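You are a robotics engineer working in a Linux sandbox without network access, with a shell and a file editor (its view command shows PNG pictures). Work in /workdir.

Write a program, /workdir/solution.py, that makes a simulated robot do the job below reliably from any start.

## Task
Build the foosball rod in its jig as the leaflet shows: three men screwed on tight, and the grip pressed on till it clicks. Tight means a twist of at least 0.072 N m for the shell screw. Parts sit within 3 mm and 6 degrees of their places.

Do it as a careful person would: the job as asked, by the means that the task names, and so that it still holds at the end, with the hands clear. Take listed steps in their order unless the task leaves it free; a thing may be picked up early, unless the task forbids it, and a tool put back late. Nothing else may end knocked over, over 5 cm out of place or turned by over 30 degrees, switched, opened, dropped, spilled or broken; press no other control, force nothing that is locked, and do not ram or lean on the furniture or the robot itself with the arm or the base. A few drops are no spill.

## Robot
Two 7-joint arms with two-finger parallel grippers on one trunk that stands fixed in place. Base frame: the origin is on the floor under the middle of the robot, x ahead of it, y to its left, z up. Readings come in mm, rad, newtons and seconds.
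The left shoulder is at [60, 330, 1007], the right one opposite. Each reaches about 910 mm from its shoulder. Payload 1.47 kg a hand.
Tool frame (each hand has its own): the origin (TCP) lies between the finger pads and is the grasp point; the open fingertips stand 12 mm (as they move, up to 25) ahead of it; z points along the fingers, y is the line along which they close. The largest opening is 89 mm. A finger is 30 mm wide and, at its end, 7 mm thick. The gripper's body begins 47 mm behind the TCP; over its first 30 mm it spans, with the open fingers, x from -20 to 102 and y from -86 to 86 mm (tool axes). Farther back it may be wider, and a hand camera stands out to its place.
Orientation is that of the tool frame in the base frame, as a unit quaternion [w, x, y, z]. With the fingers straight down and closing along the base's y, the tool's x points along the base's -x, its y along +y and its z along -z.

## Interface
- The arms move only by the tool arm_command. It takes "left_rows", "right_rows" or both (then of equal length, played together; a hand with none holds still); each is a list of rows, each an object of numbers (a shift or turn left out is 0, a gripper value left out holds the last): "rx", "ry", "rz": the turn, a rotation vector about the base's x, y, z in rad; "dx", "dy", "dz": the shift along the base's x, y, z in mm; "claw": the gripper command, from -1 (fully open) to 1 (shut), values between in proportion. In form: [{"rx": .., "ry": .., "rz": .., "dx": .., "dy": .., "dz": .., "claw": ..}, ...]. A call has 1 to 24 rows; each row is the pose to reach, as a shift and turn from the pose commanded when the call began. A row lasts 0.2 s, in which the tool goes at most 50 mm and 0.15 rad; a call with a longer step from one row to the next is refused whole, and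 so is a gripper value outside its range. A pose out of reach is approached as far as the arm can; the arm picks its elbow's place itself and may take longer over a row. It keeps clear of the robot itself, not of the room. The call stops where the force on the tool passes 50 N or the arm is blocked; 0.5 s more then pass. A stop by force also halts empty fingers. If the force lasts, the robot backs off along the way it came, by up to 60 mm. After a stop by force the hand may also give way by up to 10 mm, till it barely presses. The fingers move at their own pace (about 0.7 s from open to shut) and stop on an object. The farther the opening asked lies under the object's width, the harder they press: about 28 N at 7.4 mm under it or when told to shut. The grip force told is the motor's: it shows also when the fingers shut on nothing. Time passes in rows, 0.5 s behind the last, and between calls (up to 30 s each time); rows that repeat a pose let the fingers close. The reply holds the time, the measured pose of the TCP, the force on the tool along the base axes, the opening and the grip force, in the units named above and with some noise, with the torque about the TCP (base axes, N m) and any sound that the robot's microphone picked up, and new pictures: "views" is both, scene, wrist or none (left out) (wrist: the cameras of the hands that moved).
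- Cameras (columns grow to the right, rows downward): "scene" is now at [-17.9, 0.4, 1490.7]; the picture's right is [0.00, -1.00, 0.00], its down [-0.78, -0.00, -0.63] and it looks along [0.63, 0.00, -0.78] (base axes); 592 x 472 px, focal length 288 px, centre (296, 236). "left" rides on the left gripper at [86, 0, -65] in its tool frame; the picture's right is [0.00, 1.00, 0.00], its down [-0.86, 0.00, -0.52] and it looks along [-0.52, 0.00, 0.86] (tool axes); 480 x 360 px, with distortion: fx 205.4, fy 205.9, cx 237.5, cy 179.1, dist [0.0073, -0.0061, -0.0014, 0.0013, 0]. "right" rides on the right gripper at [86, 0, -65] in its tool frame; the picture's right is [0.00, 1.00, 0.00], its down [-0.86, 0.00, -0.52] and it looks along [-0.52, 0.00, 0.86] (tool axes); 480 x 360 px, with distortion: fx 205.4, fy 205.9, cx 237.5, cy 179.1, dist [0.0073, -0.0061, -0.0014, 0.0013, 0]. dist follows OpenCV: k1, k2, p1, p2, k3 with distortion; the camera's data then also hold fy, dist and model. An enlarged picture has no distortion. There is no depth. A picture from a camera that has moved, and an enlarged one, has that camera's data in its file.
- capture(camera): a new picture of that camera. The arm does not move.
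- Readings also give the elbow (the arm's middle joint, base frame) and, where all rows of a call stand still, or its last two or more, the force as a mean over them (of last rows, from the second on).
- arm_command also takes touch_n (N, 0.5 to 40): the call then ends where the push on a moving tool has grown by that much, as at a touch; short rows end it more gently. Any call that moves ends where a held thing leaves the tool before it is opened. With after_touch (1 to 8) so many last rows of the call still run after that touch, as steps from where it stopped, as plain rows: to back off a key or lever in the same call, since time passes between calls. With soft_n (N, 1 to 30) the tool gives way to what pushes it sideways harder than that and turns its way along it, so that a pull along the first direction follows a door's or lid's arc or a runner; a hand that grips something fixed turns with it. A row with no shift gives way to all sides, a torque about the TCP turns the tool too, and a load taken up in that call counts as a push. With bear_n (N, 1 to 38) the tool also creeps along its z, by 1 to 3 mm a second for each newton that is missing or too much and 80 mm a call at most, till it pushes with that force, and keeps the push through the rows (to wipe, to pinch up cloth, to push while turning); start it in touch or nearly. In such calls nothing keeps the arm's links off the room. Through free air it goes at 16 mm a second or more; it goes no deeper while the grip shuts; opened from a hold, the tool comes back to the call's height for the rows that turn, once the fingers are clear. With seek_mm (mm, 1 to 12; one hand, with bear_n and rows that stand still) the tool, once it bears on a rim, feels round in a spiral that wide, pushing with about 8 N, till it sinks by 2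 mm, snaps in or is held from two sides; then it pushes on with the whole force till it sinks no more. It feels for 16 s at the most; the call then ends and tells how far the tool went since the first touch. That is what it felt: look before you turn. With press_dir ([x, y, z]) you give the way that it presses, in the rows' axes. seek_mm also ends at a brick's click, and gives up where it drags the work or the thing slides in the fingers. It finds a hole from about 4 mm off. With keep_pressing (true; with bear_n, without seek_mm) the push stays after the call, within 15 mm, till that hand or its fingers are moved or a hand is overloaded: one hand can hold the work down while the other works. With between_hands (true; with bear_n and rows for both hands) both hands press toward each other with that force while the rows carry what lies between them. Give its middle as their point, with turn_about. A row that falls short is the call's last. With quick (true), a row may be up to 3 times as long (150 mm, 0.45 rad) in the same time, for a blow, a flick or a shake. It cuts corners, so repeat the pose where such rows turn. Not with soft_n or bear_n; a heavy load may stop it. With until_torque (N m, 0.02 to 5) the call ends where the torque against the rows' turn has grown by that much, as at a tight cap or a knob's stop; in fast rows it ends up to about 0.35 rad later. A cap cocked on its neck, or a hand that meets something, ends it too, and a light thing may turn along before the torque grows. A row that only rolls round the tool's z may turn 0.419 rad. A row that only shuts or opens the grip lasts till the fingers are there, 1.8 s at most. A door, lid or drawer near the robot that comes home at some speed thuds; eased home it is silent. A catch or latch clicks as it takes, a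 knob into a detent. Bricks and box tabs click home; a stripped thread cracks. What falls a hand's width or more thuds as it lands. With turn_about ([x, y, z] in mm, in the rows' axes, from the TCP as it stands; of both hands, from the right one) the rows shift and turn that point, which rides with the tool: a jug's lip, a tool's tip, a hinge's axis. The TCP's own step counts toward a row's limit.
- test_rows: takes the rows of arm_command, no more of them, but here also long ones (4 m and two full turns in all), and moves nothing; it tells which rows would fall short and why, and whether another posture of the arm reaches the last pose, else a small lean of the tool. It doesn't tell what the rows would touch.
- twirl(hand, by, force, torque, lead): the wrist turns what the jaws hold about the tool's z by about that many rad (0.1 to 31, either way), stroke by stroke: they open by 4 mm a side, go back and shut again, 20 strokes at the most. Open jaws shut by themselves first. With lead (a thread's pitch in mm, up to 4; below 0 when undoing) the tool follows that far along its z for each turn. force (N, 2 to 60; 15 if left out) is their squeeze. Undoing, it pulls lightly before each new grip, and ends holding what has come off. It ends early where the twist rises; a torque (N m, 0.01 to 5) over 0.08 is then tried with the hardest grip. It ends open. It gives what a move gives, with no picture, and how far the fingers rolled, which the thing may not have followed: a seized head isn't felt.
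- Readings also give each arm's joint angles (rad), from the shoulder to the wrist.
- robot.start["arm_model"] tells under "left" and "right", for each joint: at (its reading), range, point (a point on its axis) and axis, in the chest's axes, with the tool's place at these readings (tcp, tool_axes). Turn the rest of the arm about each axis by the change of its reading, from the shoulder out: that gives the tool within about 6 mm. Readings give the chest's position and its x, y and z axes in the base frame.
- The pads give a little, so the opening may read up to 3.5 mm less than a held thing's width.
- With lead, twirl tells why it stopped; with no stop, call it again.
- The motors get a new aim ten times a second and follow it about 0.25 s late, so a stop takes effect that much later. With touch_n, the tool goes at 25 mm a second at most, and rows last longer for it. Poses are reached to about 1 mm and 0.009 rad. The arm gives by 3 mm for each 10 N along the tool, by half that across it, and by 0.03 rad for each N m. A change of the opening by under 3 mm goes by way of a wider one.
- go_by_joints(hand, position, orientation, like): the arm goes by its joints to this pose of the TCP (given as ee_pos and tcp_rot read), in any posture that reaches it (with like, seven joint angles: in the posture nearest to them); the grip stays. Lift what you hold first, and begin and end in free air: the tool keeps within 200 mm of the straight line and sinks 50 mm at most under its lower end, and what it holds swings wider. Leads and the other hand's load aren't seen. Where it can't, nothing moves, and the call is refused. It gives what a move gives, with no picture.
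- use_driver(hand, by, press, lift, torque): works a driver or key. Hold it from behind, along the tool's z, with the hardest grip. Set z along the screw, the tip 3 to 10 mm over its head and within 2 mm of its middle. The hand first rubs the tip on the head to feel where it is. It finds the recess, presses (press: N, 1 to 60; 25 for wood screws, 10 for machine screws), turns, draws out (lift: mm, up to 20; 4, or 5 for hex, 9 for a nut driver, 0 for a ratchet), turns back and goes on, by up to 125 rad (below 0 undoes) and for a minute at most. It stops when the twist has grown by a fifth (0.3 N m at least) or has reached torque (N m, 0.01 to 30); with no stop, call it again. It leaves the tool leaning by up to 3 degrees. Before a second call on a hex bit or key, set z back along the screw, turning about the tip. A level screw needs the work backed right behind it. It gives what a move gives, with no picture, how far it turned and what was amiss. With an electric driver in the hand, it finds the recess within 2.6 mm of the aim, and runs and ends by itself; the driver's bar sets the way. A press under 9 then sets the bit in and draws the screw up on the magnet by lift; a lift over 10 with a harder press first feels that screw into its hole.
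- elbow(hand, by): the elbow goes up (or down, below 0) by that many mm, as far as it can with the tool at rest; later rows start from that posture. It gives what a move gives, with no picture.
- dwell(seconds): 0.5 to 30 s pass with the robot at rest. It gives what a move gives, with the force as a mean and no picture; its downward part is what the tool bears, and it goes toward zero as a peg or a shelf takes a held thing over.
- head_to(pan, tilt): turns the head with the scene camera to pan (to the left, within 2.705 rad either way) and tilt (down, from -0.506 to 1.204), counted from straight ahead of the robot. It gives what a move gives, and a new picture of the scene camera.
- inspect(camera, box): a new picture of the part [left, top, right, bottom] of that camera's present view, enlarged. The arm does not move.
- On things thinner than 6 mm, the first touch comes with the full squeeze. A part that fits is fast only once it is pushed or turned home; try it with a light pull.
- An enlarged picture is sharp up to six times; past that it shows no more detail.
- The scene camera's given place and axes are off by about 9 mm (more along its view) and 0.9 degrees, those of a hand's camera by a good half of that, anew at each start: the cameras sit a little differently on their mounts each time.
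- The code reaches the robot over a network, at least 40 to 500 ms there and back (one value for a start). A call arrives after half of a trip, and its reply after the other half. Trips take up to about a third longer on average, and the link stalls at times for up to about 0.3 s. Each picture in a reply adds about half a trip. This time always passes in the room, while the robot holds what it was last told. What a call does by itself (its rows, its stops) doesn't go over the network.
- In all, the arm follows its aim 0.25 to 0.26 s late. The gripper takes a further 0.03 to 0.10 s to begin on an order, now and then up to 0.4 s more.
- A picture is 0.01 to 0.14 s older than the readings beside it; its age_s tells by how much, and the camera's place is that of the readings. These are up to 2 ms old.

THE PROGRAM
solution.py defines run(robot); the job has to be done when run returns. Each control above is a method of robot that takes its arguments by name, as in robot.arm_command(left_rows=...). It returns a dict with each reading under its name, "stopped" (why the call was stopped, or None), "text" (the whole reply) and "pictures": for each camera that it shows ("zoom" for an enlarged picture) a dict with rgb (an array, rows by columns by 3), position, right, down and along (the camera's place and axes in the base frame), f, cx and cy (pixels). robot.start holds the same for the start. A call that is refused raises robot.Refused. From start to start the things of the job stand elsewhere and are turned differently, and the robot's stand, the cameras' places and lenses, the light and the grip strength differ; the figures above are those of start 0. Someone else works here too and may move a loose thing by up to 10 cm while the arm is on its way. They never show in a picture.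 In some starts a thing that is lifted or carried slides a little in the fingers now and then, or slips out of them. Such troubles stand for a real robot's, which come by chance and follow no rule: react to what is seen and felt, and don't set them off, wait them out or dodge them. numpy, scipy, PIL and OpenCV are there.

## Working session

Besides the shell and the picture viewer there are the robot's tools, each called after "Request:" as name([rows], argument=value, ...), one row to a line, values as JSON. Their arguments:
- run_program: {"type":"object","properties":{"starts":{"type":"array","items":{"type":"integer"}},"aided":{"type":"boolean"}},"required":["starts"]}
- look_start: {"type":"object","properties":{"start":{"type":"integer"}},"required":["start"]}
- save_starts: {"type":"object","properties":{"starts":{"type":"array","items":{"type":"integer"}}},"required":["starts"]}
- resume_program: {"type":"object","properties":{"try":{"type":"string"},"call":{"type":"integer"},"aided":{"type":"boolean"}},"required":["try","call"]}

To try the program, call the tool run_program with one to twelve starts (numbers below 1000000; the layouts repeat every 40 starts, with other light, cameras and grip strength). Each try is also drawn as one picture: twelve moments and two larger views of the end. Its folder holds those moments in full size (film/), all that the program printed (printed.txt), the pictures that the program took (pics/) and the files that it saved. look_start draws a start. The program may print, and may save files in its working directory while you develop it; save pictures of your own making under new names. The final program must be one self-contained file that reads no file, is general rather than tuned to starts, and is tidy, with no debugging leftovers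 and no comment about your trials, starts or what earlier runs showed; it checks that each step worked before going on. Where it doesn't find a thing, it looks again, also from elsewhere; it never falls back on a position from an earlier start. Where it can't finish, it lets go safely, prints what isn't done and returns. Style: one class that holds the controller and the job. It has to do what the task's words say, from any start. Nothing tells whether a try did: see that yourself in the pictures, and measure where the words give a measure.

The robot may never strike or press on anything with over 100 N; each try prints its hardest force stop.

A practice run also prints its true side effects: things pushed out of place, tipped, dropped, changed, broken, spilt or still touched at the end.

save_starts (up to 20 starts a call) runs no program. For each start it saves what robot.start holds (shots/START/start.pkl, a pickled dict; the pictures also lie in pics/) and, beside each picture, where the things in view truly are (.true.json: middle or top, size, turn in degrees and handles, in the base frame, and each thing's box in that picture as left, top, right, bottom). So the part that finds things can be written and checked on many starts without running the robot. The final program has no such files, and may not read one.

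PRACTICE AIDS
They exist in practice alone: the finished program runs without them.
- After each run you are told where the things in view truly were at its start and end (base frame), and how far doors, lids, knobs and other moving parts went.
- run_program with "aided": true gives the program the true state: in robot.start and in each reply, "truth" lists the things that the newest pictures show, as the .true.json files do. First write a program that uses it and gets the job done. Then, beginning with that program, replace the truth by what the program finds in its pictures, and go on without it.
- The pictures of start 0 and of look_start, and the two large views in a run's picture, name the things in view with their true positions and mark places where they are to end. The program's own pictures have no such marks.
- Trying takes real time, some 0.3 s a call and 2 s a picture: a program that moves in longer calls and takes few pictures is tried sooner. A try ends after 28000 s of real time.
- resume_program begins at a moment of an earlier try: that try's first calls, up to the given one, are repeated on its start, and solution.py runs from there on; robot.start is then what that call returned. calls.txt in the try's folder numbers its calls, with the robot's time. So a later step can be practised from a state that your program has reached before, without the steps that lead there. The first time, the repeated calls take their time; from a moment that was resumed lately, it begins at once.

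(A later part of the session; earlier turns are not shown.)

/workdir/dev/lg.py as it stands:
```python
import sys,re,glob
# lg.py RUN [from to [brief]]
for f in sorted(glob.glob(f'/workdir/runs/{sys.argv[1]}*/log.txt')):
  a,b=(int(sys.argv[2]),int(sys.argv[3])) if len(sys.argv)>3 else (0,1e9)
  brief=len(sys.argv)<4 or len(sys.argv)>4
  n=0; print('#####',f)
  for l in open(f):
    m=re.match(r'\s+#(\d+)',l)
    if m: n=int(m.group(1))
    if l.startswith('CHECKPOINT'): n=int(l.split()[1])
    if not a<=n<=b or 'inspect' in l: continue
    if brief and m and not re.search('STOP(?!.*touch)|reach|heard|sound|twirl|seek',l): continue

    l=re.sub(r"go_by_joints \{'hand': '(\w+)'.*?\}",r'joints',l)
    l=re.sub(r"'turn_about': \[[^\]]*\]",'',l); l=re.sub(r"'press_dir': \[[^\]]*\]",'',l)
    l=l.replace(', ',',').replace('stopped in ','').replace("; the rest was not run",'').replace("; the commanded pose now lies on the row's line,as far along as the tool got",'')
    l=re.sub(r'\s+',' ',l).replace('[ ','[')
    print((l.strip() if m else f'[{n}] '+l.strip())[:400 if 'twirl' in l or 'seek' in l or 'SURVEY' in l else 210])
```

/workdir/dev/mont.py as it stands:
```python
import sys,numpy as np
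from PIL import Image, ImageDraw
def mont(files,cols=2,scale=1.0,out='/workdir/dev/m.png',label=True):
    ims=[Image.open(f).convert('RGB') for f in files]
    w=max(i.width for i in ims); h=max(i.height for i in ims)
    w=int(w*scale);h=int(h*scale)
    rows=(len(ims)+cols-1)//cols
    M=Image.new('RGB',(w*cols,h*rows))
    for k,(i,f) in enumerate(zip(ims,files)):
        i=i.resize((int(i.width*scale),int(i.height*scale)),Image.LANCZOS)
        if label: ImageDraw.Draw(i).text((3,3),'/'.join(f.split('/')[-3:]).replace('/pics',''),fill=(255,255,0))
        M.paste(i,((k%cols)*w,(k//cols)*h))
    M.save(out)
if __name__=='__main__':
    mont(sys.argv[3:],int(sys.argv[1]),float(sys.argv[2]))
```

Request:
run_program(starts=[22,23,24,25,26,27,28,29,11,15], aided=true)

```text
start 22: the program ran to its end; ended at 568 s after 398 calls; force stops 0; side effects: none; picture: runs/037_start22/film.png
truly, at the start (base frame, mm): foosball man back shell middle [414.0, 166.0, 749.0], turned -57.0 degrees; foosball man front shell middle [593.0, -496.0, 746.0], turned 19.0 degrees; foosball man back shell middle [430.0, 272.0, 749.0], turned 97.0 degrees; foosball man front shell middle [417.0, -469.0, 746.0], turned -161.0 degrees; foosball man back shell middle [528.0, 389.0, 749.0], turned -104.0 degrees; foosball man front shell middle [460.0, -627.0, 746.0], turned 24.0 degrees; spare foosball rod middle [664.0, -130.0, 760.0], turned 180.0 degrees; shell screw middle [362.0, 69.0, 753.0], turned 165.0 degrees; shell screw middle [618.0, -183.0, 753.0], turned -88.0 degrees; shell screw middle [373.0, -39.0, 753.0], turned 45.0 degrees; rod grip middle [517.0, -469.0, 756.0], turned -15.0 degrees; cross screwdriver middle [396.0, -213.0, 755.0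], turned 97.0 degrees
truly, at the end (base frame, mm): foosball man back shell middle [525.0, 60.0, 767.0], turned -90.0 degrees; foosball man front shell middle [526.0, -130.0, 777.0], turned -90.0 degrees; foosball man back shell middle [526.0, -130.0, 767.0], turned -90.0 degrees; foosball man front shell middle [526.0, -320.0, 777.0], turned -90.0 degrees; foosball man back shell middle [526.0, -320.0, 767.0], turned -90.0 degrees; foosball man front shell middle [509.0, -182.0, 778.0], turned -66.0 degrees; spare foosball rod middle [543.0, -130.0, 771.0], turned -180.0 degrees; shell screw middle [362.0, 69.0, 753.0], turned 165.0 degrees; shell screw middle [618.0, -183.0, 753.0], turned -88.0 degrees; shell screw middle [373.0, -39.0, 753.0], turned 45.0 degrees; rod grip middle [372.0, -611.0, 756.0], turned -21.0 degrees
the left back shell: the back shell slipped out of the right hand
the middle back shell: the back shell slipped out of the right hand
the right back shell: the back shell slipped out of the left hand
the middle front shell: the front shell slipped out of the right hand
the left front shell: the front shell slipped out of the right hand
the left front shell: the front shell is not where it was
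the left front shell: the fingers did not get the front shell
the left front shell: the front shell is not where it was
Not done: the left front shell; inserting the middle screw; inserting the left screw; inserting the right screw; putting the screwdriver back

start 23: the program ran to its end; ended at 301 s after 208 calls; force stops 0; side effects: none; picture: runs/037_start23/film.png
truly, at the start (base frame, mm): foosball man back shell middle [489.0, 419.0, 749.0], turned 116.0 degrees; foosball man front shell middle [512.0, -388.0, 746.0], turned -93.0 degrees; foosball man back shell middle [509.0, 278.0, 749.0], turned -83.0 degrees; foosball man front shell middle [559.0, -456.0, 746.0], turned -77.0 degrees; foosball man back shell middle [583.0, 388.0, 749.0], turned 178.0 degrees; foosball man front shell middle [558.0, -568.0, 746.0], turned 16.0 degrees; spare foosball rod middle [764.0, -80.0, 760.0], turned 180.0 degrees; shell screw middle [578.0, 218.0, 753.0], turned 29.0 degrees; shell screw middle [703.0, 232.0, 753.0], turned -124.0 degrees; shell screw middle [511.0, 129.0, 753.0], turned 104.0 degrees; rod grip middle [689.0, -477.0, 756.0], turned -3.0 degrees; cross screwdriver middle [480.0, -221.0, 755.0], turned 91.0 degrees
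truly, at the end (base frame, mm): foosball man back shell middle [626.0, -80.0, 767.0], turned -90.0 degrees; foosball man front shell middle [512.0, -388.0, 746.0], turned -93.0 degrees; foosball man back shell middle [626.0, 110.0, 767.0], turned -90.0 degrees; foosball man front shell middle [559.0, -456.0, 746.0], turned -77.0 degrees; foosball man back shell middle [582.0, 388.0, 749.0], turned 178.0 degrees; foosball man front shell middle [558.0, -568.0, 746.0], turned 16.0 degrees; spare foosball rod middle [764.0, -80.0, 760.0], turned 180.0 degrees; shell screw middle [578.0, 218.0, 753.0], turned 29.0 degrees; shell screw middle [703.0, 232.0, 753.0], turned -124.0 degrees; shell screw middle [511.0, 129.0, 753.0], turned 104.0 degrees; rod grip middle [689.0, -477.0, 756.0], turned -3.0 degrees
the middle back shell: the back shell slipped out of the left hand
the right back shell: the fingers did not get the back shell
the right back shell: the fingers did not get the back shell
the right back shell: the fingers did not get the back shell
the right back shell: the fingers did not get the back shell
Not done: the right back shell; the rod; the right front shell; the middle front shell; the left front shell; inserting the middle screw; inserting the left screw; inserting the right screw; putting the screwdriver back

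start 24: the program ran to its end; ended at 445 s after 294 calls; force stops 0; side effects: none; picture: runs/037_start24/film.png
truly, at the start (base frame, mm): foosball man back shell middle [466.0, 249.0, 749.0], turned 4.0 degrees; foosball man front shell middle [523.0, -317.0, 746.0], turned -92.0 degrees; foosball man back shell middle [524.0, 291.0, 749.0], turned 6.0 degrees; foosball man front shell middle [513.0, -402.0, 746.0], turned -116.0 degrees; foosball man back shell middle [566.0, 498.0, 749.0], turned -174.0 degrees; foosball man front shell middle [602.0, -580.0, 746.0], turned -134.0 degrees; spare foosball rod middle [764.0, -30.0, 760.0], turned 180.0 degrees; shell screw middle [518.0, 197.0, 753.0], turned 15.0 degrees; shell screw middle [494.0, 443.0, 753.0], turned 162.0 degrees; shell screw middle [711.0, 267.0, 753.0], turned -162.0 degrees; rod grip middle [702.0, -416.0, 756.0], turned -1.0 degrees; cross screwdriver middle [490.0, -119.0, 755.0], turned 98.0 degrees
truly, at the end (base frame, mm): foosball man back shell middle [626.0, -220.0, 767.0], turned -90.0 degrees; foosball man front shell middle [625.0, -150.0, 774.0], turned -90.0 degrees; foosball man back shell middle [626.0, 160.0, 767.0], turned -90.0 degrees; foosball man front shell middle [626.0, -220.0, 777.0], turned -90.0 degrees; foosball man back shell middle [626.0, -30.0, 767.0], turned -90.0 degrees; foosball man front shell middle [567.0, -139.0, 771.0], turned -88.0 degrees; spare foosball rod middle [643.0, -30.0, 771.0], turned 180.0 degrees; shell screw middle [518.0, 197.0, 753.0], turned 15.0 degrees; shell screw middle [494.0, 443.0, 753.0], turned 162.0 degrees; shell screw middle [711.0, 267.0, 753.0], turned -162.0 degrees; rod grip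 middle [502.0, -510.0, 756.0], turned 159.0 degrees
the right back shell: the back shell slipped out of the right hand
the rod: the grip is not where it was
the right front shell: the front shell slipped out of the right hand
the middle front shell: the front shell slipped out of the right hand
the middle front shell: the front shell is not where it was
the middle front shell: the front shell is not where it was
the middle front shell: the front shell is not where it was
Not done: the middle front shell; the left front shell; inserting the middle screw; inserting the left screw; inserting the right screw; putting the screwdriver back

start 25: the program ran to its end; ended at 328 s after 194 calls; force stops 0; side effects: none; picture: runs/037_start25/film.png
truly, at the start (base frame, mm): foosball man back shell middle [460.0, 331.0, 749.0], turned -29.0 degrees; foosball man front shell middle [520.0, -236.0, 746.0], turned -102.0 degrees; foosball man back shell middle [475.0, 426.0, 749.0], turned -89.0 degrees; foosball man front shell middle [543.0, -480.0, 746.0], turned -100.0 degrees; foosball man back shell middle [478.0, 555.0, 749.0], turned 138.0 degrees; foosball man front shell middle [479.0, -389.0, 746.0], turned -81.0 degrees; spare foosball rod middle [714.0, 70.0, 760.0], turned 180.0 degrees; shell screw middle [436.0, 98.0, 753.0], turned -90.0 degrees; shell screw middle [486.0, 467.0, 753.0], turned 99.0 degrees; shell screw middle [677.0, 43.0, 753.0], turned 156.0 degrees; rod grip middle [583.0, -338.0, 756.0], turned -13.0 degrees; cross screwdriver middle [446.0, -31.0, 755.0], turned 88.0 degrees
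truly, at the end (base frame, mm): foosball man back shell middle [576.0, 260.0, 767.0], turned -91.0 degrees; foosball man front shell middle [520.0, -236.0, 746.0], turned -102.0 degrees; foosball man back shell middle [533.0, 230.0, 768.0], turned -96.0 degrees; foosball man front shell middle [543.0, -480.0, 746.0], turned -100.0 degrees; foosball man back shell middle [576.0, 70.0, 767.0], turned -90.0 degrees; foosball man front shell middle [479.0, -389.0, 746.0], turned -81.0 degrees; spare foosball rod middle [714.0, 70.0, 760.0], turned 180.0 degrees; shell screw middle [436.0, 98.0, 753.0], turned -90.0 degrees; shell screw middle [677.0, 43.0, 753.0], turned 156.0 degrees; rod grip middle [583.0, -338.0, 756.0], turned -13.0 degrees
the middle back shell: the back shell slipped out of the left hand
the right back shell: the fingers landed on something at the back shell
the right back shell: the fingers did not get the back shell
the right back shell: the fingers did not get the back shell
the right back shell: the fingers did not get the back shell
Not done: the right back shell; the rod; the right front shell; the middle front shell; the left front shell; inserting the middle screw; inserting the left screw; inserting the right screw; putting the screwdriver back

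start 26: the program ran to its end; ended at 575 s after 436 calls; force stops 0; side effects: none; picture: runs/037_start26/film.png
truly, at the start (base frame, mm): foosball man back shell middle [416.0, 150.0, 749.0], turned -63.0 degrees; foosball man front shell middle [405.0, -438.0, 746.0], turned -92.0 degrees; foosball man back shell middle [431.0, 232.0, 749.0], turned -92.0 degrees; foosball man front shell middle [537.0, -504.0, 746.0], turned 1.0 degrees; foosball man back shell middle [460.0, 343.0, 749.0], turned 38.0 degrees; foosball man front shell middle [500.0, -664.0, 746.0], turned -79.0 degrees; spare foosball rod middle [664.0, -130.0, 760.0], turned 180.0 degrees; shell screw middle [368.0, 85.0, 753.0], turned 30.0 degrees; shell screw middle [376.0, -13.0, 753.0], turned 175.0 degrees; shell screw middle [717.0, -125.0, 753.0], turned 20.0 degrees; rod grip middle [608.0, -533.0, 756.0], turned -17.0 degrees; cross screwdriver middle [390.0, -204.0, 755.0], turned 99.0 degrees
truly, at the end (base frame, mm): foosball man back shell middle [526.0, -130.0, 767.0], turned -90.0 degrees; foosball man front shell middle [526.0, -319.0, 777.0], turned -90.0 degrees; foosball man back shell middle [526.0, 60.0, 767.0], turned -90.0 degrees; foosball man front shell middle [526.0, -129.0, 777.0], turned -91.0 degrees; foosball man back shell middle [526.0, -320.0, 767.0], turned -90.0 degrees; foosball man front shell middle [505.0, -412.0, 770.0], turned -103.0 degrees; spare foosball rod middle [543.0, -130.0, 771.0], turned -180.0 degrees; shell screw middle [368.0, 85.0, 753.0], turned 30.0 degrees; shell screw middle [376.0, -13.0, 753.0], turned 175.0 degrees; shell screw middle [717.0, -125.0, 753.0], turned 20.0 degrees; rod grip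 middle [608.0, -533.0, 756.0], turned -17.0 degrees
the middle back shell: the back shell slipped out of the right hand
the right back shell: the back shell slipped out of the right hand
the rod: the front shell slipped out of the right hand
the right front shell: the front shell slipped out of the right hand
the left front shell: the front shell slipped out of the right hand
the left front shell: no loose front shell is to be seen
the left front shell: no loose front shell is to be seen
the left front shell: no loose front shell is to be seen
Not done: the left front shell; inserting the middle screw; inserting the left screw; inserting the right screw; putting the screwdriver back

start 27: the program ran to its end; ended at 464 s after 341 calls; force stops 0; side effects: none; picture: runs/037_start27/film.png
truly, at the start (base frame, mm): foosball man back shell middle [572.0, 211.0, 749.0], turned -88.0 degrees; foosball man front shell middle [711.0, -407.0, 746.0], turned -74.0 degrees; foosball man back shell middle [587.0, 269.0, 749.0], turned -86.0 degrees; foosball man front shell middle [564.0, -436.0, 746.0], turned -51.0 degrees; foosball man back shell middle [629.0, 395.0, 749.0], turned 177.0 degrees; foosball man front shell middle [722.0, -585.0, 746.0], turned -1.0 degrees; spare foosball rod middle [814.0, -80.0, 760.0], turned 180.0 degrees; shell screw middle [496.0, 148.0, 753.0], turned 106.0 degrees; shell screw middle [512.0, 62.0, 753.0], turned -93.0 degrees; shell screw middle [563.0, 99.0, 753.0], turned 80.0 degrees; rod grip middle [885.0, -336.0, 756.0], turned -14.0 degrees; cross screwdriver middle [534.0, -208.0, 755.0], turned 81.0 degrees
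truly, at the end (base frame, mm): foosball man back shell middle [676.0, 110.0, 767.0], turned -90.0 degrees; foosball man front shell middle [711.0, -407.0, 746.0], turned -74.0 degrees; foosball man back shell middle [591.0, 252.0, 756.0], turned 79.0 degrees; foosball man front shell middle [564.0, -436.0, 746.0], turned -51.0 degrees; foosball man back shell middle [676.0, -80.0, 767.0], turned -90.0 degrees; foosball man front shell middle [722.0, -585.0, 746.0], turned -1.0 degrees; spare foosball rod middle [814.0, -80.0, 760.0], turned 180.0 degrees; shell screw middle [496.0, 148.0, 753.0], turned 106.0 degrees; shell screw middle [512.0, 62.0, 753.0], turned -93.0 degrees; shell screw middle [563.0, 99.0, 753.0], turned 80.0 degrees; rod grip middle [885.0, -336.0, 756.0], turned -14.0 degrees
the left back shell: the back shell slipped out of the left hand
the middle back shell: the fingers did not get the back shell
the middle back shell: the fingers did not get the back shell
the middle back shell: the back shell slipped out of the right hand
the right back shell: no loose back shell is to be seen
the right back shell: no loose back shell is to be seen
the right back shell: no loose back shell is to be seen
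the right back shell: no loose back shell is to be seen
Not done: the right back shell; the rod; the right front shell; the middle front shell; the left front shell; inserting the middle screw; inserting the left screw; inserting the right screw; putting the screwdriver back

start 28: the program ran to its end; ended at 451 s after 266 calls; force stops 0; side effects: none; picture: runs/037_start28/film.png
truly, at the start (base frame, mm): foosball man back shell middle [419.0, 528.0, 749.0], turned 67.0 degrees; foosball man front shell middle [504.0, -329.0, 746.0], turned -165.0 degrees; foosball man back shell middle [407.0, 353.0, 749.0], turned -94.0 degrees; foosball man front shell middle [477.0, -490.0, 746.0], turned 93.0 degrees; foosball man back shell middle [433.0, 430.0, 749.0], turned -79.0 degrees; foosball man front shell middle [392.0, -346.0, 746.0], turned 155.0 degrees; spare foosball rod middle [664.0, 20.0, 760.0], turned 180.0 degrees; shell screw middle [405.0, 244.0, 753.0], turned 84.0 degrees; shell screw middle [420.0, 22.0, 753.0], turned 122.0 degrees; shell screw middle [623.0, 346.0, 753.0], turned -157.0 degrees; rod grip middle [616.0, -370.0, 756.0], turned -19.0 degrees; cross screwdriver middle [362.0, -91.0, 755.0], turned 89.0 degrees
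truly, at the end (base frame, mm): foosball man back shell middle [526.0, 20.0, 767.0], turned -90.0 degrees; foosball man front shell middle [504.0, -329.0, 746.0], turned -165.0 degrees; foosball man back shell middle [526.0, 210.0, 767.0], turned -90.0 degrees; foosball man front shell middle [477.0, -490.0, 746.0], turned 93.0 degrees; foosball man back shell middle [476.0, 299.0, 755.0], turned 88.0 degrees; foosball man front shell middle [392.0, -346.0, 746.0], turned 155.0 degrees; spare foosball rod middle [664.0, 20.0, 760.0], turned 180.0 degrees; shell screw middle [405.0, 244.0, 753.0], turned 84.0 degrees; shell screw middle [623.0, 346.0, 753.0], turned -157.0 degrees; rod grip middle [616.0, -370.0, 756.0], turned -19.0 degrees
the left back shell: the back shell slipped out of the left hand
the right back shell: no loose back shell is to be seen
the right back shell: no loose back shell is to be seen
the right back shell: no loose back shell is to be seen
the right back shell: no loose back shell is to be seen
Not done: the right back shell; the rod; the right front shell; the middle front shell; the left front shell; inserting the middle screw; inserting the left screw; inserting the right screw; putting the screwdriver back

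start 29: the program ran to its end; ended at 567 s after 417 calls; force stops 0; side effects: none; picture: runs/037_start29/film.png
truly, at the start (base frame, mm): foosball man back shell middle [517.0, 356.0, 749.0], turned -90.0 degrees; foosball man front shell middle [661.0, -217.0, 746.0], turned -95.0 degrees; foosball man back shell middle [508.0, 428.0, 749.0], turned -84.0 degrees; foosball man front shell middle [536.0, -297.0, 746.0], turned 11.0 degrees; foosball man back shell middle [542.0, 570.0, 749.0], turned -18.0 degrees; foosball man front shell middle [651.0, -411.0, 746.0], turned -75.0 degrees; spare foosball rod middle [764.0, 70.0, 760.0], turned 180.0 degrees; shell screw middle [513.0, 269.0, 753.0], turned 49.0 degrees; shell screw middle [514.0, 146.0, 753.0], turned 34.0 degrees; shell screw middle [462.0, 32.0, 753.0], turned 110.0 degrees; rod grip middle [703.0, -305.0, 756.0], turned -21.0 degrees; cross screwdriver middle [510.0, -17.0, 755.0], turned 92.0 degrees
truly, at the end (base frame, mm): foosball man back shell middle [626.0, 260.0, 767.0], turned -90.0 degrees; foosball man front shell middle [475.0, -154.0, 746.0], turned 64.0 degrees; foosball man back shell middle [626.0, 70.0, 767.0], turned -90.0 degrees; foosball man front shell middle [626.0, -120.0, 777.0], turned -90.0 degrees; foosball man back shell middle [626.0, -120.0, 767.0], turned -90.0 degrees; foosball man front shell middle [626.0, 71.0, 777.0], turned -90.0 degrees; spare foosball rod middle [643.0, 70.0, 771.0], turned -180.0 degrees; shell screw middle [513.0, 269.0, 753.0], turned 49.0 degrees; shell screw middle [514.0, 146.0, 753.0], turned 34.0 degrees; shell screw middle [462.0, 32.0, 753.0], turned 110.0 degrees; rod grip middle [703.0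, -305.0, 756.0], turned -21.0 degrees
the right back shell: the back shell slipped out of the left hand
the middle front shell: the front shell slipped out of the left hand
the left front shell: no loose front shell is to be seen
the left front shell: no loose front shell is to be seen
the left front shell: no loose front shell is to be seen
the left front shell: no loose front shell is to be seen
Not done: the left front shell; inserting the middle screw; inserting the left screw; inserting the right screw; putting the screwdriver back

start 11: the program ran to its end; ended at 319 s after 208 calls; force stops 0; side effects: none; picture: runs/037_start11/film.png
truly, at the start (base frame, mm): foosball man back shell middle [570.0, 345.0, 749.0], turned 36.0 degrees; foosball man front shell middle [711.0, -269.0, 746.0], turned -88.0 degrees; foosball man back shell middle [765.0, 360.0, 749.0], turned 178.0 degrees; foosball man front shell middle [697.0, -492.0, 746.0], turned 67.0 degrees; foosball man back shell middle [547.0, 508.0, 749.0], turned -162.0 degrees; foosball man front shell middle [500.0, -341.0, 746.0], turned -3.0 degrees; spare foosball rod middle [814.0, 20.0, 760.0], turned 180.0 degrees; shell screw middle [492.0, -56.0, 753.0], turned 10.0 degrees; shell screw middle [565.0, 140.0, 753.0], turned -152.0 degrees; shell screw middle [491.0, -95.0, 753.0], turned -135.0 degrees; rod grip middle [642.0, -360.0, 756.0], turned -51.0 degrees; cross screwdriver middle [538.0, -62.0, 755.0], turned 85.0 degrees
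truly, at the end (base frame, mm): foosball man back shell middle [676.0, 20.0, 767.0], turned -90.0 degrees; foosball man front shell middle [664.0, -160.0, 777.0], turned -36.0 degrees; foosball man back shell middle [676.0, -170.0, 767.0], turned -90.0 degrees; foosball man front shell middle [697.0, -492.0, 746.0], turned 67.0 degrees; foosball man back shell middle [676.0, 210.0, 767.0], turned -90.0 degrees; foosball man front shell middle [500.0, -341.0, 746.0], turned -3.0 degrees; spare foosball rod middle [814.0, 20.0, 760.0], turned 180.0 degrees; shell screw middle [565.0, 140.0, 753.0], turned -152.0 degrees; rod grip middle [582.0, -341.0, 756.0], turned -21.0 degrees
the right back shell: the back shell slipped out of the right hand
the rod: the front shell slipped out of the right hand
the rod: the screw cannot be gripped where it lies
the rod: the screw cannot be gripped where it lies
the rod: the screw cannot be gripped where it lies
Not done: the rod; the right front shell; the middle front shell; the left front shell; inserting the middle screw; inserting the left screw; inserting the right screw; putting the screwdriver back

start 15: the program ran to its end; ended at 573 s after 397 calls; force stops 0; side effects: none; picture: runs/037_start15/film.png
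truly, at the start (base frame, mm): foosball man back shell middle [589.0, 222.0, 749.0], turned -94.0 degrees; foosball man front shell middle [612.0, -368.0, 746.0], turned -97.0 degrees; foosball man back shell middle [575.0, 291.0, 749.0], turned -83.0 degrees; foosball man front shell middle [544.0, -449.0, 746.0], turned 90.0 degrees; foosball man back shell middle [567.0, 400.0, 749.0], turned 24.0 degrees; foosball man front shell middle [569.0, -537.0, 746.0], turned 131.0 degrees; spare foosball rod middle [814.0, -80.0, 760.0], turned 180.0 degrees; shell screw middle [515.0, 107.0, 753.0], turned 34.0 degrees; shell screw middle [501.0, 424.0, 753.0], turned 172.0 degrees; shell screw middle [512.0, -100.0, 753.0], turned 86.0 degrees; rod grip middle [669.0, -505.0, 756.0], turned -22.0 degrees; cross screwdriver middle [558.0, -172.0, 755.0], turned 86.0 degrees
truly, at the end (base frame, mm): foosball man back shell middle [676.0, -80.0, 767.0], turned -90.0 degrees; foosball man front shell middle [676.0, -269.0, 777.0], turned -90.0 degrees; foosball man back shell middle [676.0, 110.0, 767.0], turned -90.0 degrees; foosball man front shell middle [676.0, -80.0, 777.0], turned -90.0 degrees; foosball man back shell middle [676.0, -270.0, 767.0], turned -90.0 degrees; foosball man front shell middle [676.0, -207.0, 774.0], turned -90.0 degrees; spare foosball rod middle [694.0, -80.0, 771.0], turned -180.0 degrees; shell screw middle [515.0, 107.0, 753.0], turned 34.0 degrees; shell screw middle [501.0, 424.0, 753.0], turned 172.0 degrees; shell screw middle [512.0, -100.0, 753.0], turned 86.0 degrees; rod grip middle [597.0, -619.0, 756.0], turned 159.0 degrees
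the left back shell: the back shell slipped out of the left hand
the left back shell: the fingers landed on something at the back shell
the middle back shell: the back shell slipped out of the right hand
the right back shell: the back shell slipped out of the right hand
the right front shell: the front shell slipped out of the right hand
the middle front shell: the front shell slipped out of the right hand
the left front shell: the front shell is not where it was
the left front shell: the front shell is not where it was
the left front shell: the front shell is not where it was
the left front shell: the front shell is not where it was
Not done: the left front shell; inserting the middle screw; inserting the left screw; inserting the right screw; putting the screwdriver back
```

```bash
cd /workdir; grep -h -E "^DROP|^LANDED" runs/037*/log.txt | sed 's/array//g; s/  */ /g' | paste - - | cut -c1-170; python3 - <<'E'
import glob,cv2,numpy as np
fs=sorted(glob.glob('/workdir/runs/037*/drop_*.png')); ims=[]
for f in fs:
    im=cv2.imread(f); cv2.putText(im,f.split('start')[1].replace('/drop_',' ')[:-4],(2,12),0,0.45,(0,255,255),1); ims.append(im)
while len(ims)%6: ims.append(ims[0]*0)
cv2.imwrite('/workdir/dev/m.png',np.vstack([np.hstack(ims[i:i+6]) for i in range(0,len(ims),6)]))
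E
```

```text
DROP back from [-45. -91. 43.]	LANDED back (([ -56., -103., 10.]), -22.0, 0) mine (([ -55., -100., 8.]), 67, np.float64(0.99))
DROP front from [ -23. -151. 31.]	LANDED front (([ -28., -179., 20.]), -36.0, 0) mine (([-193., -356., -13.]), 87, np.float64(0.96))
DROP back from [ -1. 157. 42.]	LANDED back (([-19., 127., 9.]), -91.0, 0) mine (([-15., 127., 8.]), -1, np.float64(0.96))
DROP back from [ 1. -32. 42.]	LANDED back (([-13., -59., 9.]), -90.0, 0) mine (([ -9., -59., 8.]), 0, np.float64(0.72))
DROP back from [-15. -69. 43.]	LANDED back (([-34., -58., 9.]), -65.0, 0) mine (([-31., -55., 8.]), 25, np.float64(0.96))
DROP front from [ -0. -157. 43.]	LANDED front (([ -17., -127., 16.]), -90.0, 9) mine (([ -1., -130., 5.]), -2, np.float64(0.53))
DROP front from [-158. -379. 27.]	LANDED front (([-146., -385., -12.]), 51.0, 0) mine (([-149., -382., -13.]), 141, np.float64(0.94))
DROP back from [ -1. 191. 35.]	LANDED back (([-18., 184., 11.]), -89.0, 9) mine (([-10., 184., 8.]), 1, np.float64(0.65))
DROP back from [-14. -9. 48.]	LANDED back (([-50., -3., 11.]), -6.0, 8) mine (([-48., 1., 8.]), 83, np.float64(0.94))
DROP back from [ 1. 514. 37.]	LANDED back (([-15., 527., -9.]), -132.0, 0) mine (([-10., 526., -10.]), -42, np.float64(0.91))
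DROP front from [ -70. -316. 39.]	LANDED front (([ -49., -312., -12.]), -18.0, 0) mine (([ -47., -308., -13.]), 72, np.float64(0.86))
DROP front from [-27. 3. 41.]	LANDED front (([-17., 0., 19.]), -90.0, 0) mine (([-18., -55., 5.]), 21, np.float64(0.58))
DROP back from [-155. 442. 42.]	LANDED back (([-148., 463., -9.]), 98.0, 0) mine (([-155., 462., -10.]), -172, np.float64(0.99))
DROP back from [ -5. -120. 44.]	LANDED back (([ -17., -133., 10.]), -89.0, 0) mine (([ -12., -133., 8.]), 1, np.float64(0.74))
DROP front from [ 0. -125. 43.]	LANDED front (([ -18., -121., 17.]), -90.0, 9) mine (([ -2., -123., 5.]), -1, np.float64(0.6))
DROP front from [ -7. -83. 42.]	LANDED front (([ -18., -120., 17.]), -90.0, 9) mine None
DROP back from [-25. 138. 43.]	LANDED back (([-49., 161., 12.]), -109.0, 9) mine (([-42., 160., 8.]), -19, np.float64(0.84))
DROP back from [ -0. -64. 43.]	LANDED back (([-19., -64., 9.]), -91.0, 0) mine (([-14., -65., 8.]), -1, np.float64(0.86))
DROP back from [ -2. -123. 43.]	LANDED back (([ -15., -131., 9.]), -86.0, 0) mine (([ -10., -132., 8.]), 3, np.float64(0.9))
DROP front from [-100. -386. 27.]	LANDED front (([-117., -386., -12.]), -86.0, 0) mine (([-113., -386., -13.]), 4, np.float64(0.95))
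DROP front from [-101. -280. 34.]	LANDED front (([-135., -295., -12.]), -91.0, 0) mine (([-131., -295., -13.]), -1, np.float64(0.95))
DROP front from [ -15. -259. 39.]	LANDED front (([ -38., -281., 12.]), -103.0, 23) mine None
DROP back from [-77. 318. 40.]	LANDED back (([-102., 332., -3.]), 79.0, 90) mine (([-115., 291., -10.]), 2, np.float64(0.97))
DROP back from [ -0. -32. 42.]	LANDED back (([-11., -59., 8.]), -88.0, 0) mine (([ -5., -59., 8.]), 1, np.float64(0.75))
DROP back from [-36. 234. 54.]	LANDED back (([-67., 278., -3.]), 88.0, 170) mine (([-131., 333., -10.]), -4, np.float64(0.98))
DROP back from [-91. 477. 54.]	LANDED back (([-106., 475., -9.]), -30.0, 0) mine (([-102., 481., -10.]), 60, np.float64(1.0))
DROP front from [-127. -196. 39.]	LANDED front (([-167., -224., -12.]), 64.0, 180) mine (([ 12., -479., -13.]), 15, np.float64(0.88))
```

View /workdir/dev/m.png

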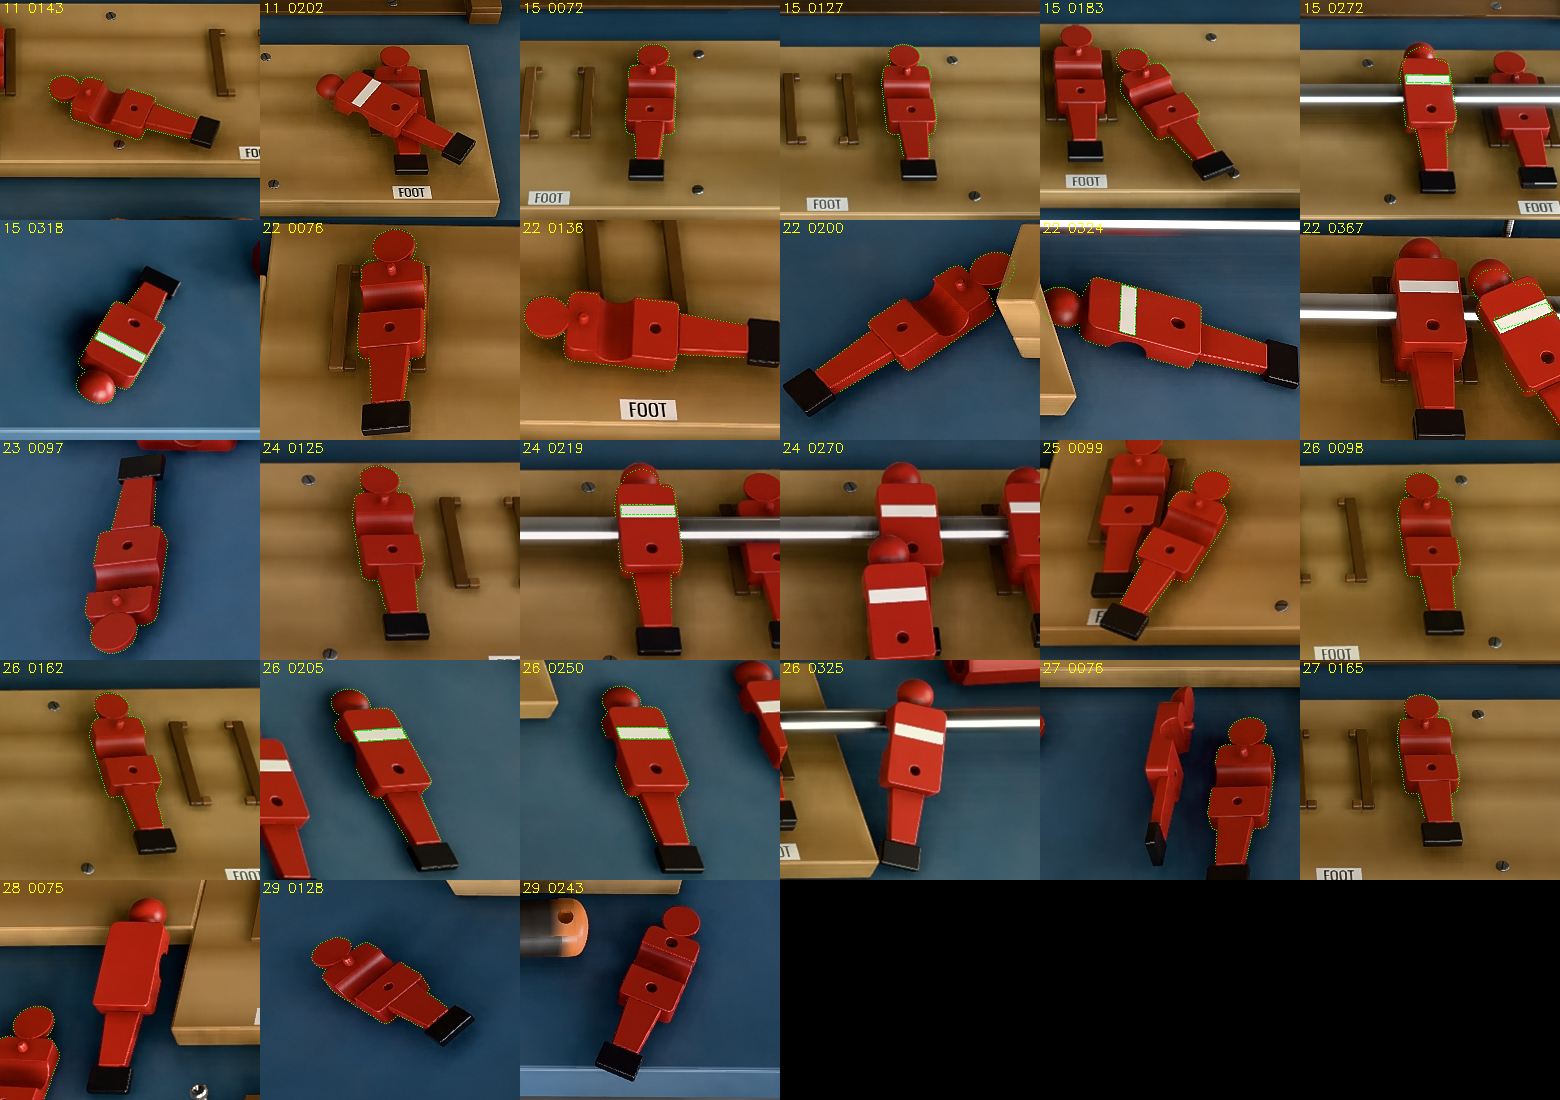

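```bash
cd /workdir; python3 dev/lg.py 037_start23 120 150 | cut -c1-200; python3 dev/lg.py 037_start11 195 210 b | cut -c1-400; grep -l "slipped" runs/0[23][0-9]*/printed.txt | grep -v 037 | while read f; do echo $f; grep slipped $f; done
```

```text
##### /workdir/runs/037_start23/log.txt
#120 t166 {'touch_n': 4} rx4 [587.9,30.5,791.1] F[-0.3,-0.1,0.0] T[-0.01,0.0,0.0] w46.4 g0.1
#121 t167 rx2 [586.2,31.3,787.9] F[-0.3,0.5,-0.7] T[0.01,0.02,0.03] w46.4 g0.0
#122 t168 rx2 [587.8,31.4,786.8] F[-0.3,-0.6,-0.3] T[0.01,0.01,0.05] w46.4 g0.1
#123 t168 rx2 [587.2,30.6,787.8] F[0.0,-0.3,0.0] T[0.0,0.0,0.01] w46.4 g0.2
#124 t170 rx1 [587.1,30.6,787.7] F[-0.2,0.4,-0.2] T[0.01,0.03,-0.02] w32.1 g27.7
#125 t171 rx3 [586.6,30.1,811.4] F[0.5,0.1,0.1] T[-0.05,0.05,0.01] w32.1 g27.9
#126 t172 rx1 [586.2,30.8,818.3] F[-0.2,-0.3,-0.3] T[-0.01,0.02,-0.03] w32.1 g28.4
#127 t175 rx14 [644.1,-145.7,819.8] F[0.8,0.5,0.0] T[0.02,0.05,-0.03] w32.1 g27.2 q[0.47,0.64,-0.2,1.58,0.15,0.92,0.21]
#128 t176 rx2 [640.5,-144.8,818.1] F[1.2,0.2,0.6] T[0.02,-0.02,-0.02] w32.1 g27.7
[129] FIT back 0.95 moved [-0.5 0.47 -0.15] [0 3 -1] in jig [-1.6 -64.8 42.2]
#130 t177 rx2 [642.8,-76.6,817.5] F[0.3,0.6,-0.4] T[0.0,-0.01,0.0] w32.1 g27.4
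#131 t179 rx3 [639.6,-80.2,798.9] F[0.6,0.0,0.3] T[0.01,-0.03,-0.01] w32.1 g27.9
#132 t180 rx2 [641.1,-79.1,797.8] F[0.9,0.1,0.2] T[0.0,0.0,-0.01] w32.1 g28.1
#133 t182 {'touch_n': 2.5} rx7 [640.2,-79.6,791.6] F[0.3,-0.2,0.4] T[-0.02,-0.05,-0.01] w32.1 g27.8 q[0.57,0.84,-0.2,1.31,0.08,1.1,0.38] STOP:row 7 (right hand): touch
#134 t184 {'touch_n': 3} rx10 [640.8,-76.3,791.5] F[-0.4,-0.7,-0.5] T[-0.01,-0.01,0.04] w32.1 g27.7 q[0.57,0.85,-0.2,1.3,0.08,1.11,0.39] STOP:row 10 (right hand): touch
#135 t186 {'touch_n': 3} rx10 [643.6,-76.6,791.8] F[-0.7,-0.2,0.5] T[0.02,0.01,-0.01] w32.1 g28.2 q[0.56,0.86,-0.2,1.28,0.08,1.12,0.38] STOP:row 5 (right hand): touch
#136 t188 {,'touch_n': 8} rx7 [641.0,-80.2,789.0] F[0.1,-0.1,-0.6] T[0.02,-0.05,-0.01] w32.1 g27.8 q[0.53,0.76,-0.16,1.48,0.14,0.91,0.32]
#137 t190 {'touch_n': 5} rx9 [641.7,-79.7,787.8] F[0.2,0.3,0.6] T[0.01,-0.01,-0.01] w32.1 g28.1 q[0.53,0.76,-0.16,1.48,0.14,0.91,0.32] STOP:row 6 (right hand): touch
[137] TUCKED [-0.24 0.3 -0.48]
#138 t191 rx1 [641.6,-79.5,787.7] F[-0.2,-0.4,0.2] T[0.04,0.0,0.0] w40.3 g0.1
#139 t192 rx5 [642.2,-80.0,833.0] F[0.6,-0.2,0.0] T[0.01,0.01,0.0] w40.3 g0.0
[140] FIT back 0.96 moved [0.35 0.12 0.28] [7 -21 4] in jig [0.4 0.1 12.7]
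[140] CHECKPOINT 140 == the right back shell (real 176 s)
[140] PICK back left 2.5 at [-60. 464. -10.] to [-58. 112. 12.]
#141 t198 rx2 [641.5,-79.5,861.7] F[0.5,-0.2,0.2] T[-0.04,0.01,0.02] w40.3 g0.0
#142 t200 joints rx0 [299.7,-560.4,1060.0] F[0.3,0.9,-0.2] T[0.02,-0.01,-0.02] w40.3 g0.1
#143 t202 joints lx0 [581.6,422.4,874.4] F[0.1,-0.4,0.7] T[-0.04,0.02,0.0] w40.3 g0.2
#144 t204 lx4 [584.9,420.1,818.3] F[-0.5,-1.1,0.1] T[0.04,0.01,-0.02] w33.1 g0.1
[145] FIT back 0.97 moved [0.8 0.45 -0.06] [0 -2 -5] in jig [-60.4 450.4 -5.6]
#146 t206 lx2 [583.3,421.7,783.9] F[-0.2,0.6,-0.8] T[-0.04,0.01,0.01] w33.1 g0.0
#147 t207 lx2 [583.4,420.6,785.1] F[-0.1,-1.1,0.8] T[0.01,-0.02,0.0] w33.1 g0.0
#148 t208 {'touch_n': 4} lx4 [583.4,421.5,766.9] F[-0.8,-0.2,-0.3] T[-0.01,0.01,0.03] w33.1 g0.0
#149 t209 lx2 [582.2,420.5,767.6] F[0.3,0.2,0.2] T[0.02,-0.01,0.0] w33.1 g0.0
#150 t210 lx2 [582.4,420.5,766.9] F[-0.8,0.0,0.5] T[0.02,0.01,0.01] w33.1 g0.0
##### /workdir/runs/037_start11/log.txt
[196] TROUBLE the rod: the front shell slipped out of the right hand
[201] SURVEY [('driver',-161,-119,0.78),('grip',-111,-361,1.0),('front',-193,-356,0.96),('front',0,-511,0.94),('screw',1,-164,0.75),('screw',-200,-76,0.72),('screw',-202,-115,0.7),('screw',-128,121,0.61)] 7529
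[201] LANDED front (array([-28.,-179., 20.]),-36.0,0) mine (array([-193.,-356., -13.]),87,np.float64(0.96))
[202] TROUBLE the rod: the screw cannot be gripped where it lies
[205] SURVEY [('driver',-161,-119,0.78),('grip',-111,-361,1.0),('front',-193,-356,0.96),('front',0,-511,0.93),('screw',1,-164,0.75),('screw',-200,-76,0.74),('screw',-202,-115,0.68),('screw',-128,120,0.61)] 7529
[205] TROUBLE the rod: the screw cannot be gripped where it lies
[208] SURVEY [('driver',-160,-120,0.85),('grip',-111,-361,1.0),('front',-193,-356,0.95),('front',0,-511,0.94),('screw',1,-164,0.74),('screw',-200,-76,0.72),('screw',-202,-115,0.68),('screw',-128,120,0.6)] 7529
[208] TROUBLE the rod: the screw cannot be gripped where it lies
[208] TROUBLE Not done: the rod; the right front shell; the middle front shell; the left front shell; inserting the middle screw; inserting the left screw; inserting the right screw; putting the screwdriver bac
runs/035_start13/printed.txt
tightening the middle screw: the screwdriver slipped out of the left hand
the grip: the grip slipped out of the right hand
the grip: the grip slipped out of the right hand
runs/035_start20/printed.txt
tightening the left screw: the screwdriver slipped out of the left hand
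inserting the right screw: the screw slipped out of the left hand
```

```bash
cd /workdir; python3 dev/lg.py 037_start23 151 153 | cut -c1-200;  for s in 27 25; do grep -B1 "did not get" runs/037_start$s/log.txt | cut -c1-120; grep PICK runs/037_start$s/log.txt; done; for r in runs/035_start13 runs/035_start20; do grep -E "^PICK|slipped" $r/log.txt | cut -c1-90; done; cd dev; python3 mont.py 3 1 ../runs/037_start23/fit_0145.jpg $(ls ../runs/037_start25/fit_*.jpg | tail -1) ../runs/037_start27/fit_01[0-1]*.jpg
```

```text
##### /workdir/runs/037_start23/log.txt
#151 t211 lx2 [584.1,420.8,766.0] F[-0.6,0.1,0.2] T[0.0,0.0,0.0] w33.1 g0.2
#152 t212 lx2 [583.1,420.5,766.1] F[-0.5,0.0,-0.8] T[0.02,-0.02,-0.01] w33.1 g0.1
#153 t213 lx1 [583.1,420.5,766.1] F[0.4,-0.4,-0.4] T[0.0,0.02,0.0] w23.0 g28.1
[153] TROUBLE the right back shell: the fingers did not get the back shell
   #106 t132   lx1 [630.9, 427.1, 767.7] F[-1.0, 0.1, 0.3] T[-0.02, 0.01, 0.02] w22.8 g28.4  
TROUBLE the middle back shell: the fingers did not get the back shell
--
   #121 t152   lx1 [626.1, 345.1, 767.9] F[-0.3, -0.4, -0.2] T[0.02, 0.02, -0.01] w31.9 g27.9  
TROUBLE the middle back shell: the fingers did not get the back shell
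PICK back left 0.1 at [-100.  349.  -10.] to [  0. 190.  12.]
PICK back left 1.8 at [-115.  291.  -10.] to [  0. 190.  12.]
PICK back left 2.6 at [-64. 469. -10.] to [-58. 112.  12.]
PICK back left 2.6 at [-64. 469. -10.] to [-58. 112.  12.]
PICK back left 3.4 at [-65. 470. -10.] to [-58.  78.  12.]
PICK back right 0.4 at [-58.  90.   8.] to [ 0.  0. 12.]
PICK back right 0.1 at [ -5. -59.   8.] to [ 0.  0. 12.]
   #160 t254   lx1 [598.1, 206.4, 792.3] F[-0.7, 0.2, 0.3] T[-0.02, 0.01, -0.02] w0.0 g20.5  
TROUBLE the right back shell: the fingers did not get the back shell
--
   #174 t285   rx1 [489.8, 232.0, 785.7] F[0.4, -0.2, 0.8] T[-0.04, -0.04, 0.02] w23.1 g28.0  
TROUBLE the right back shell: the fingers did not get the back shell
--
   #190 t320   rx1 [490.5, 231.9, 784.8] F[0.8, -0.6, 0.0] T[0.01, -0.03, 0.0] w23.2 g27.6  
TROUBLE the right back shell: the fingers did not get the back shell
PICK back left 0.9 at [-131.  266.  -10.] to [  0. 190.  12.]
PICK back left 1.6 at [-112.  357.  -10.] to [ 0.  0. 12.]
PICK back left 0.4 at [-119.  482.  -10.] to [-58. -78.  12.]
PICK back right 0.2 at [-58. -90.   8.] to [ 0.  0. 12.]
PICK back left 5.0 at [-42. 160.   8.] to [-95. 300.  -6.]
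PICK back left 7.7 at [-42. 161.   8.] to [-95. 300.  -6.]
PICK back right 5.2 at [-50. 160.   8.] to [-58. -78.  12.]
PICK back right 6.5 at [-50. 160.   8.] to [-58. -78.  12.]
PICK back left 0.1 at [-110.  459.  -10.] to [  0. 190.  12.]
PICK back left 0.1 at [-98. 385. -10.] to [ 0.  0. 12.]
PICK back right 0.5 at [-130.  300.  -10.] to [   0. -190.   12.]
PICK grip right 0.7 at [  49. -340.   -2.] to [ -65. -420.   -2.]
PICK front right 0.1 at [  29. -528.  -13.] to [   0. -190.   12.]
PICK front right 1.9 at [-119. -466.  -13.] to [ 0.  0. 12.]
PICK front right 0.6 at [-106. -319.  -13.] to [-110. -300.  -18.]
PICK front right 0.4 at [-110. -313.  -13.] to [  0. 190.  12.]
PICK screw left 0.0 at [-123.   -8.   -1.] to [-19.   0.  17.]
PICK driver left 0.8 at [-167. -155.   -2.] to [-166. -117.   -5.]
TROUBLE tightening the middle screw: the screwdriver slipped out of the left hand
PICK driver left 0.7 at [-166. -157.   -2.] to [-169. -119.   -5.]
PICK screw left 0.1 at [160. 162.  -1.] to [-19. 190.  17.]
PICK driver left 0.8 at [-166. -157.   -3.] to [-165. -119.   -5.]
PICK screw left 0.6 at [-178.  146.   -1.] to [ -19. -190.   17.]
PICK driver right 1.1 at [-163. -158.   -3.] to [-162. -120.   -6.]
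PICK grip right 0.4 at [ -65. -420.   -2.] to [   0. -514.   12.]
TROUBLE the grip: the grip slipped out of the right hand
PICK grip right 0.4 at [ -63. -422.   -2.] to [   0. -514.   12.]
TROUBLE the grip: the grip slipped out of the right hand
PICK grip right 0.3 at [ -16. -495.   -2.] to [   0. -514.   12.]
PICK back left 0.1 at [-108.  361.  -10.] to [ -0. 190.  12.]
PICK back left 0.5 at [-92. 489. -10.] to [-0.  0. 12.]
PICK back right 0.8 at [-128.  282.  -10.] to [  -0. -190.   12.]
PICK front right 0.0 at [ -56. -497.  -13.] to [  -0. -190.   12.]
PICK front right 0.1 at [ -74. -312.  -13.] to [-0.  0. 12.]
PICK front right 0.5 at [ -73. -374.  -13.] to [ -0. 190.  12.]
PICK screw left 0.0 at [-202. -173.   -1.] to [-19.   0.  17.]
PICK driver left 0.8 at [-157. -105.   -2.] to [-156.  -67.   -5.]
PICK screw left 0.0 at [-155.  403.   -1.] to [-19. 190.  17.]
PICK driver left 0.8 at [-155. -107.   -3.] to [-153.  -69.   -5.]
TROUBLE tightening the left screw: the screwdriver slipped out of the left hand
PICK driver left 0.8 at [-144. -112.   -2.] to [-146.  -74.   -5.]
PICK screw left 0.9 at [167. 251.  -1.] to [ -19. -190.   17.]
TROUBLE inserting the right screw: the screw slipped out of the left hand
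```

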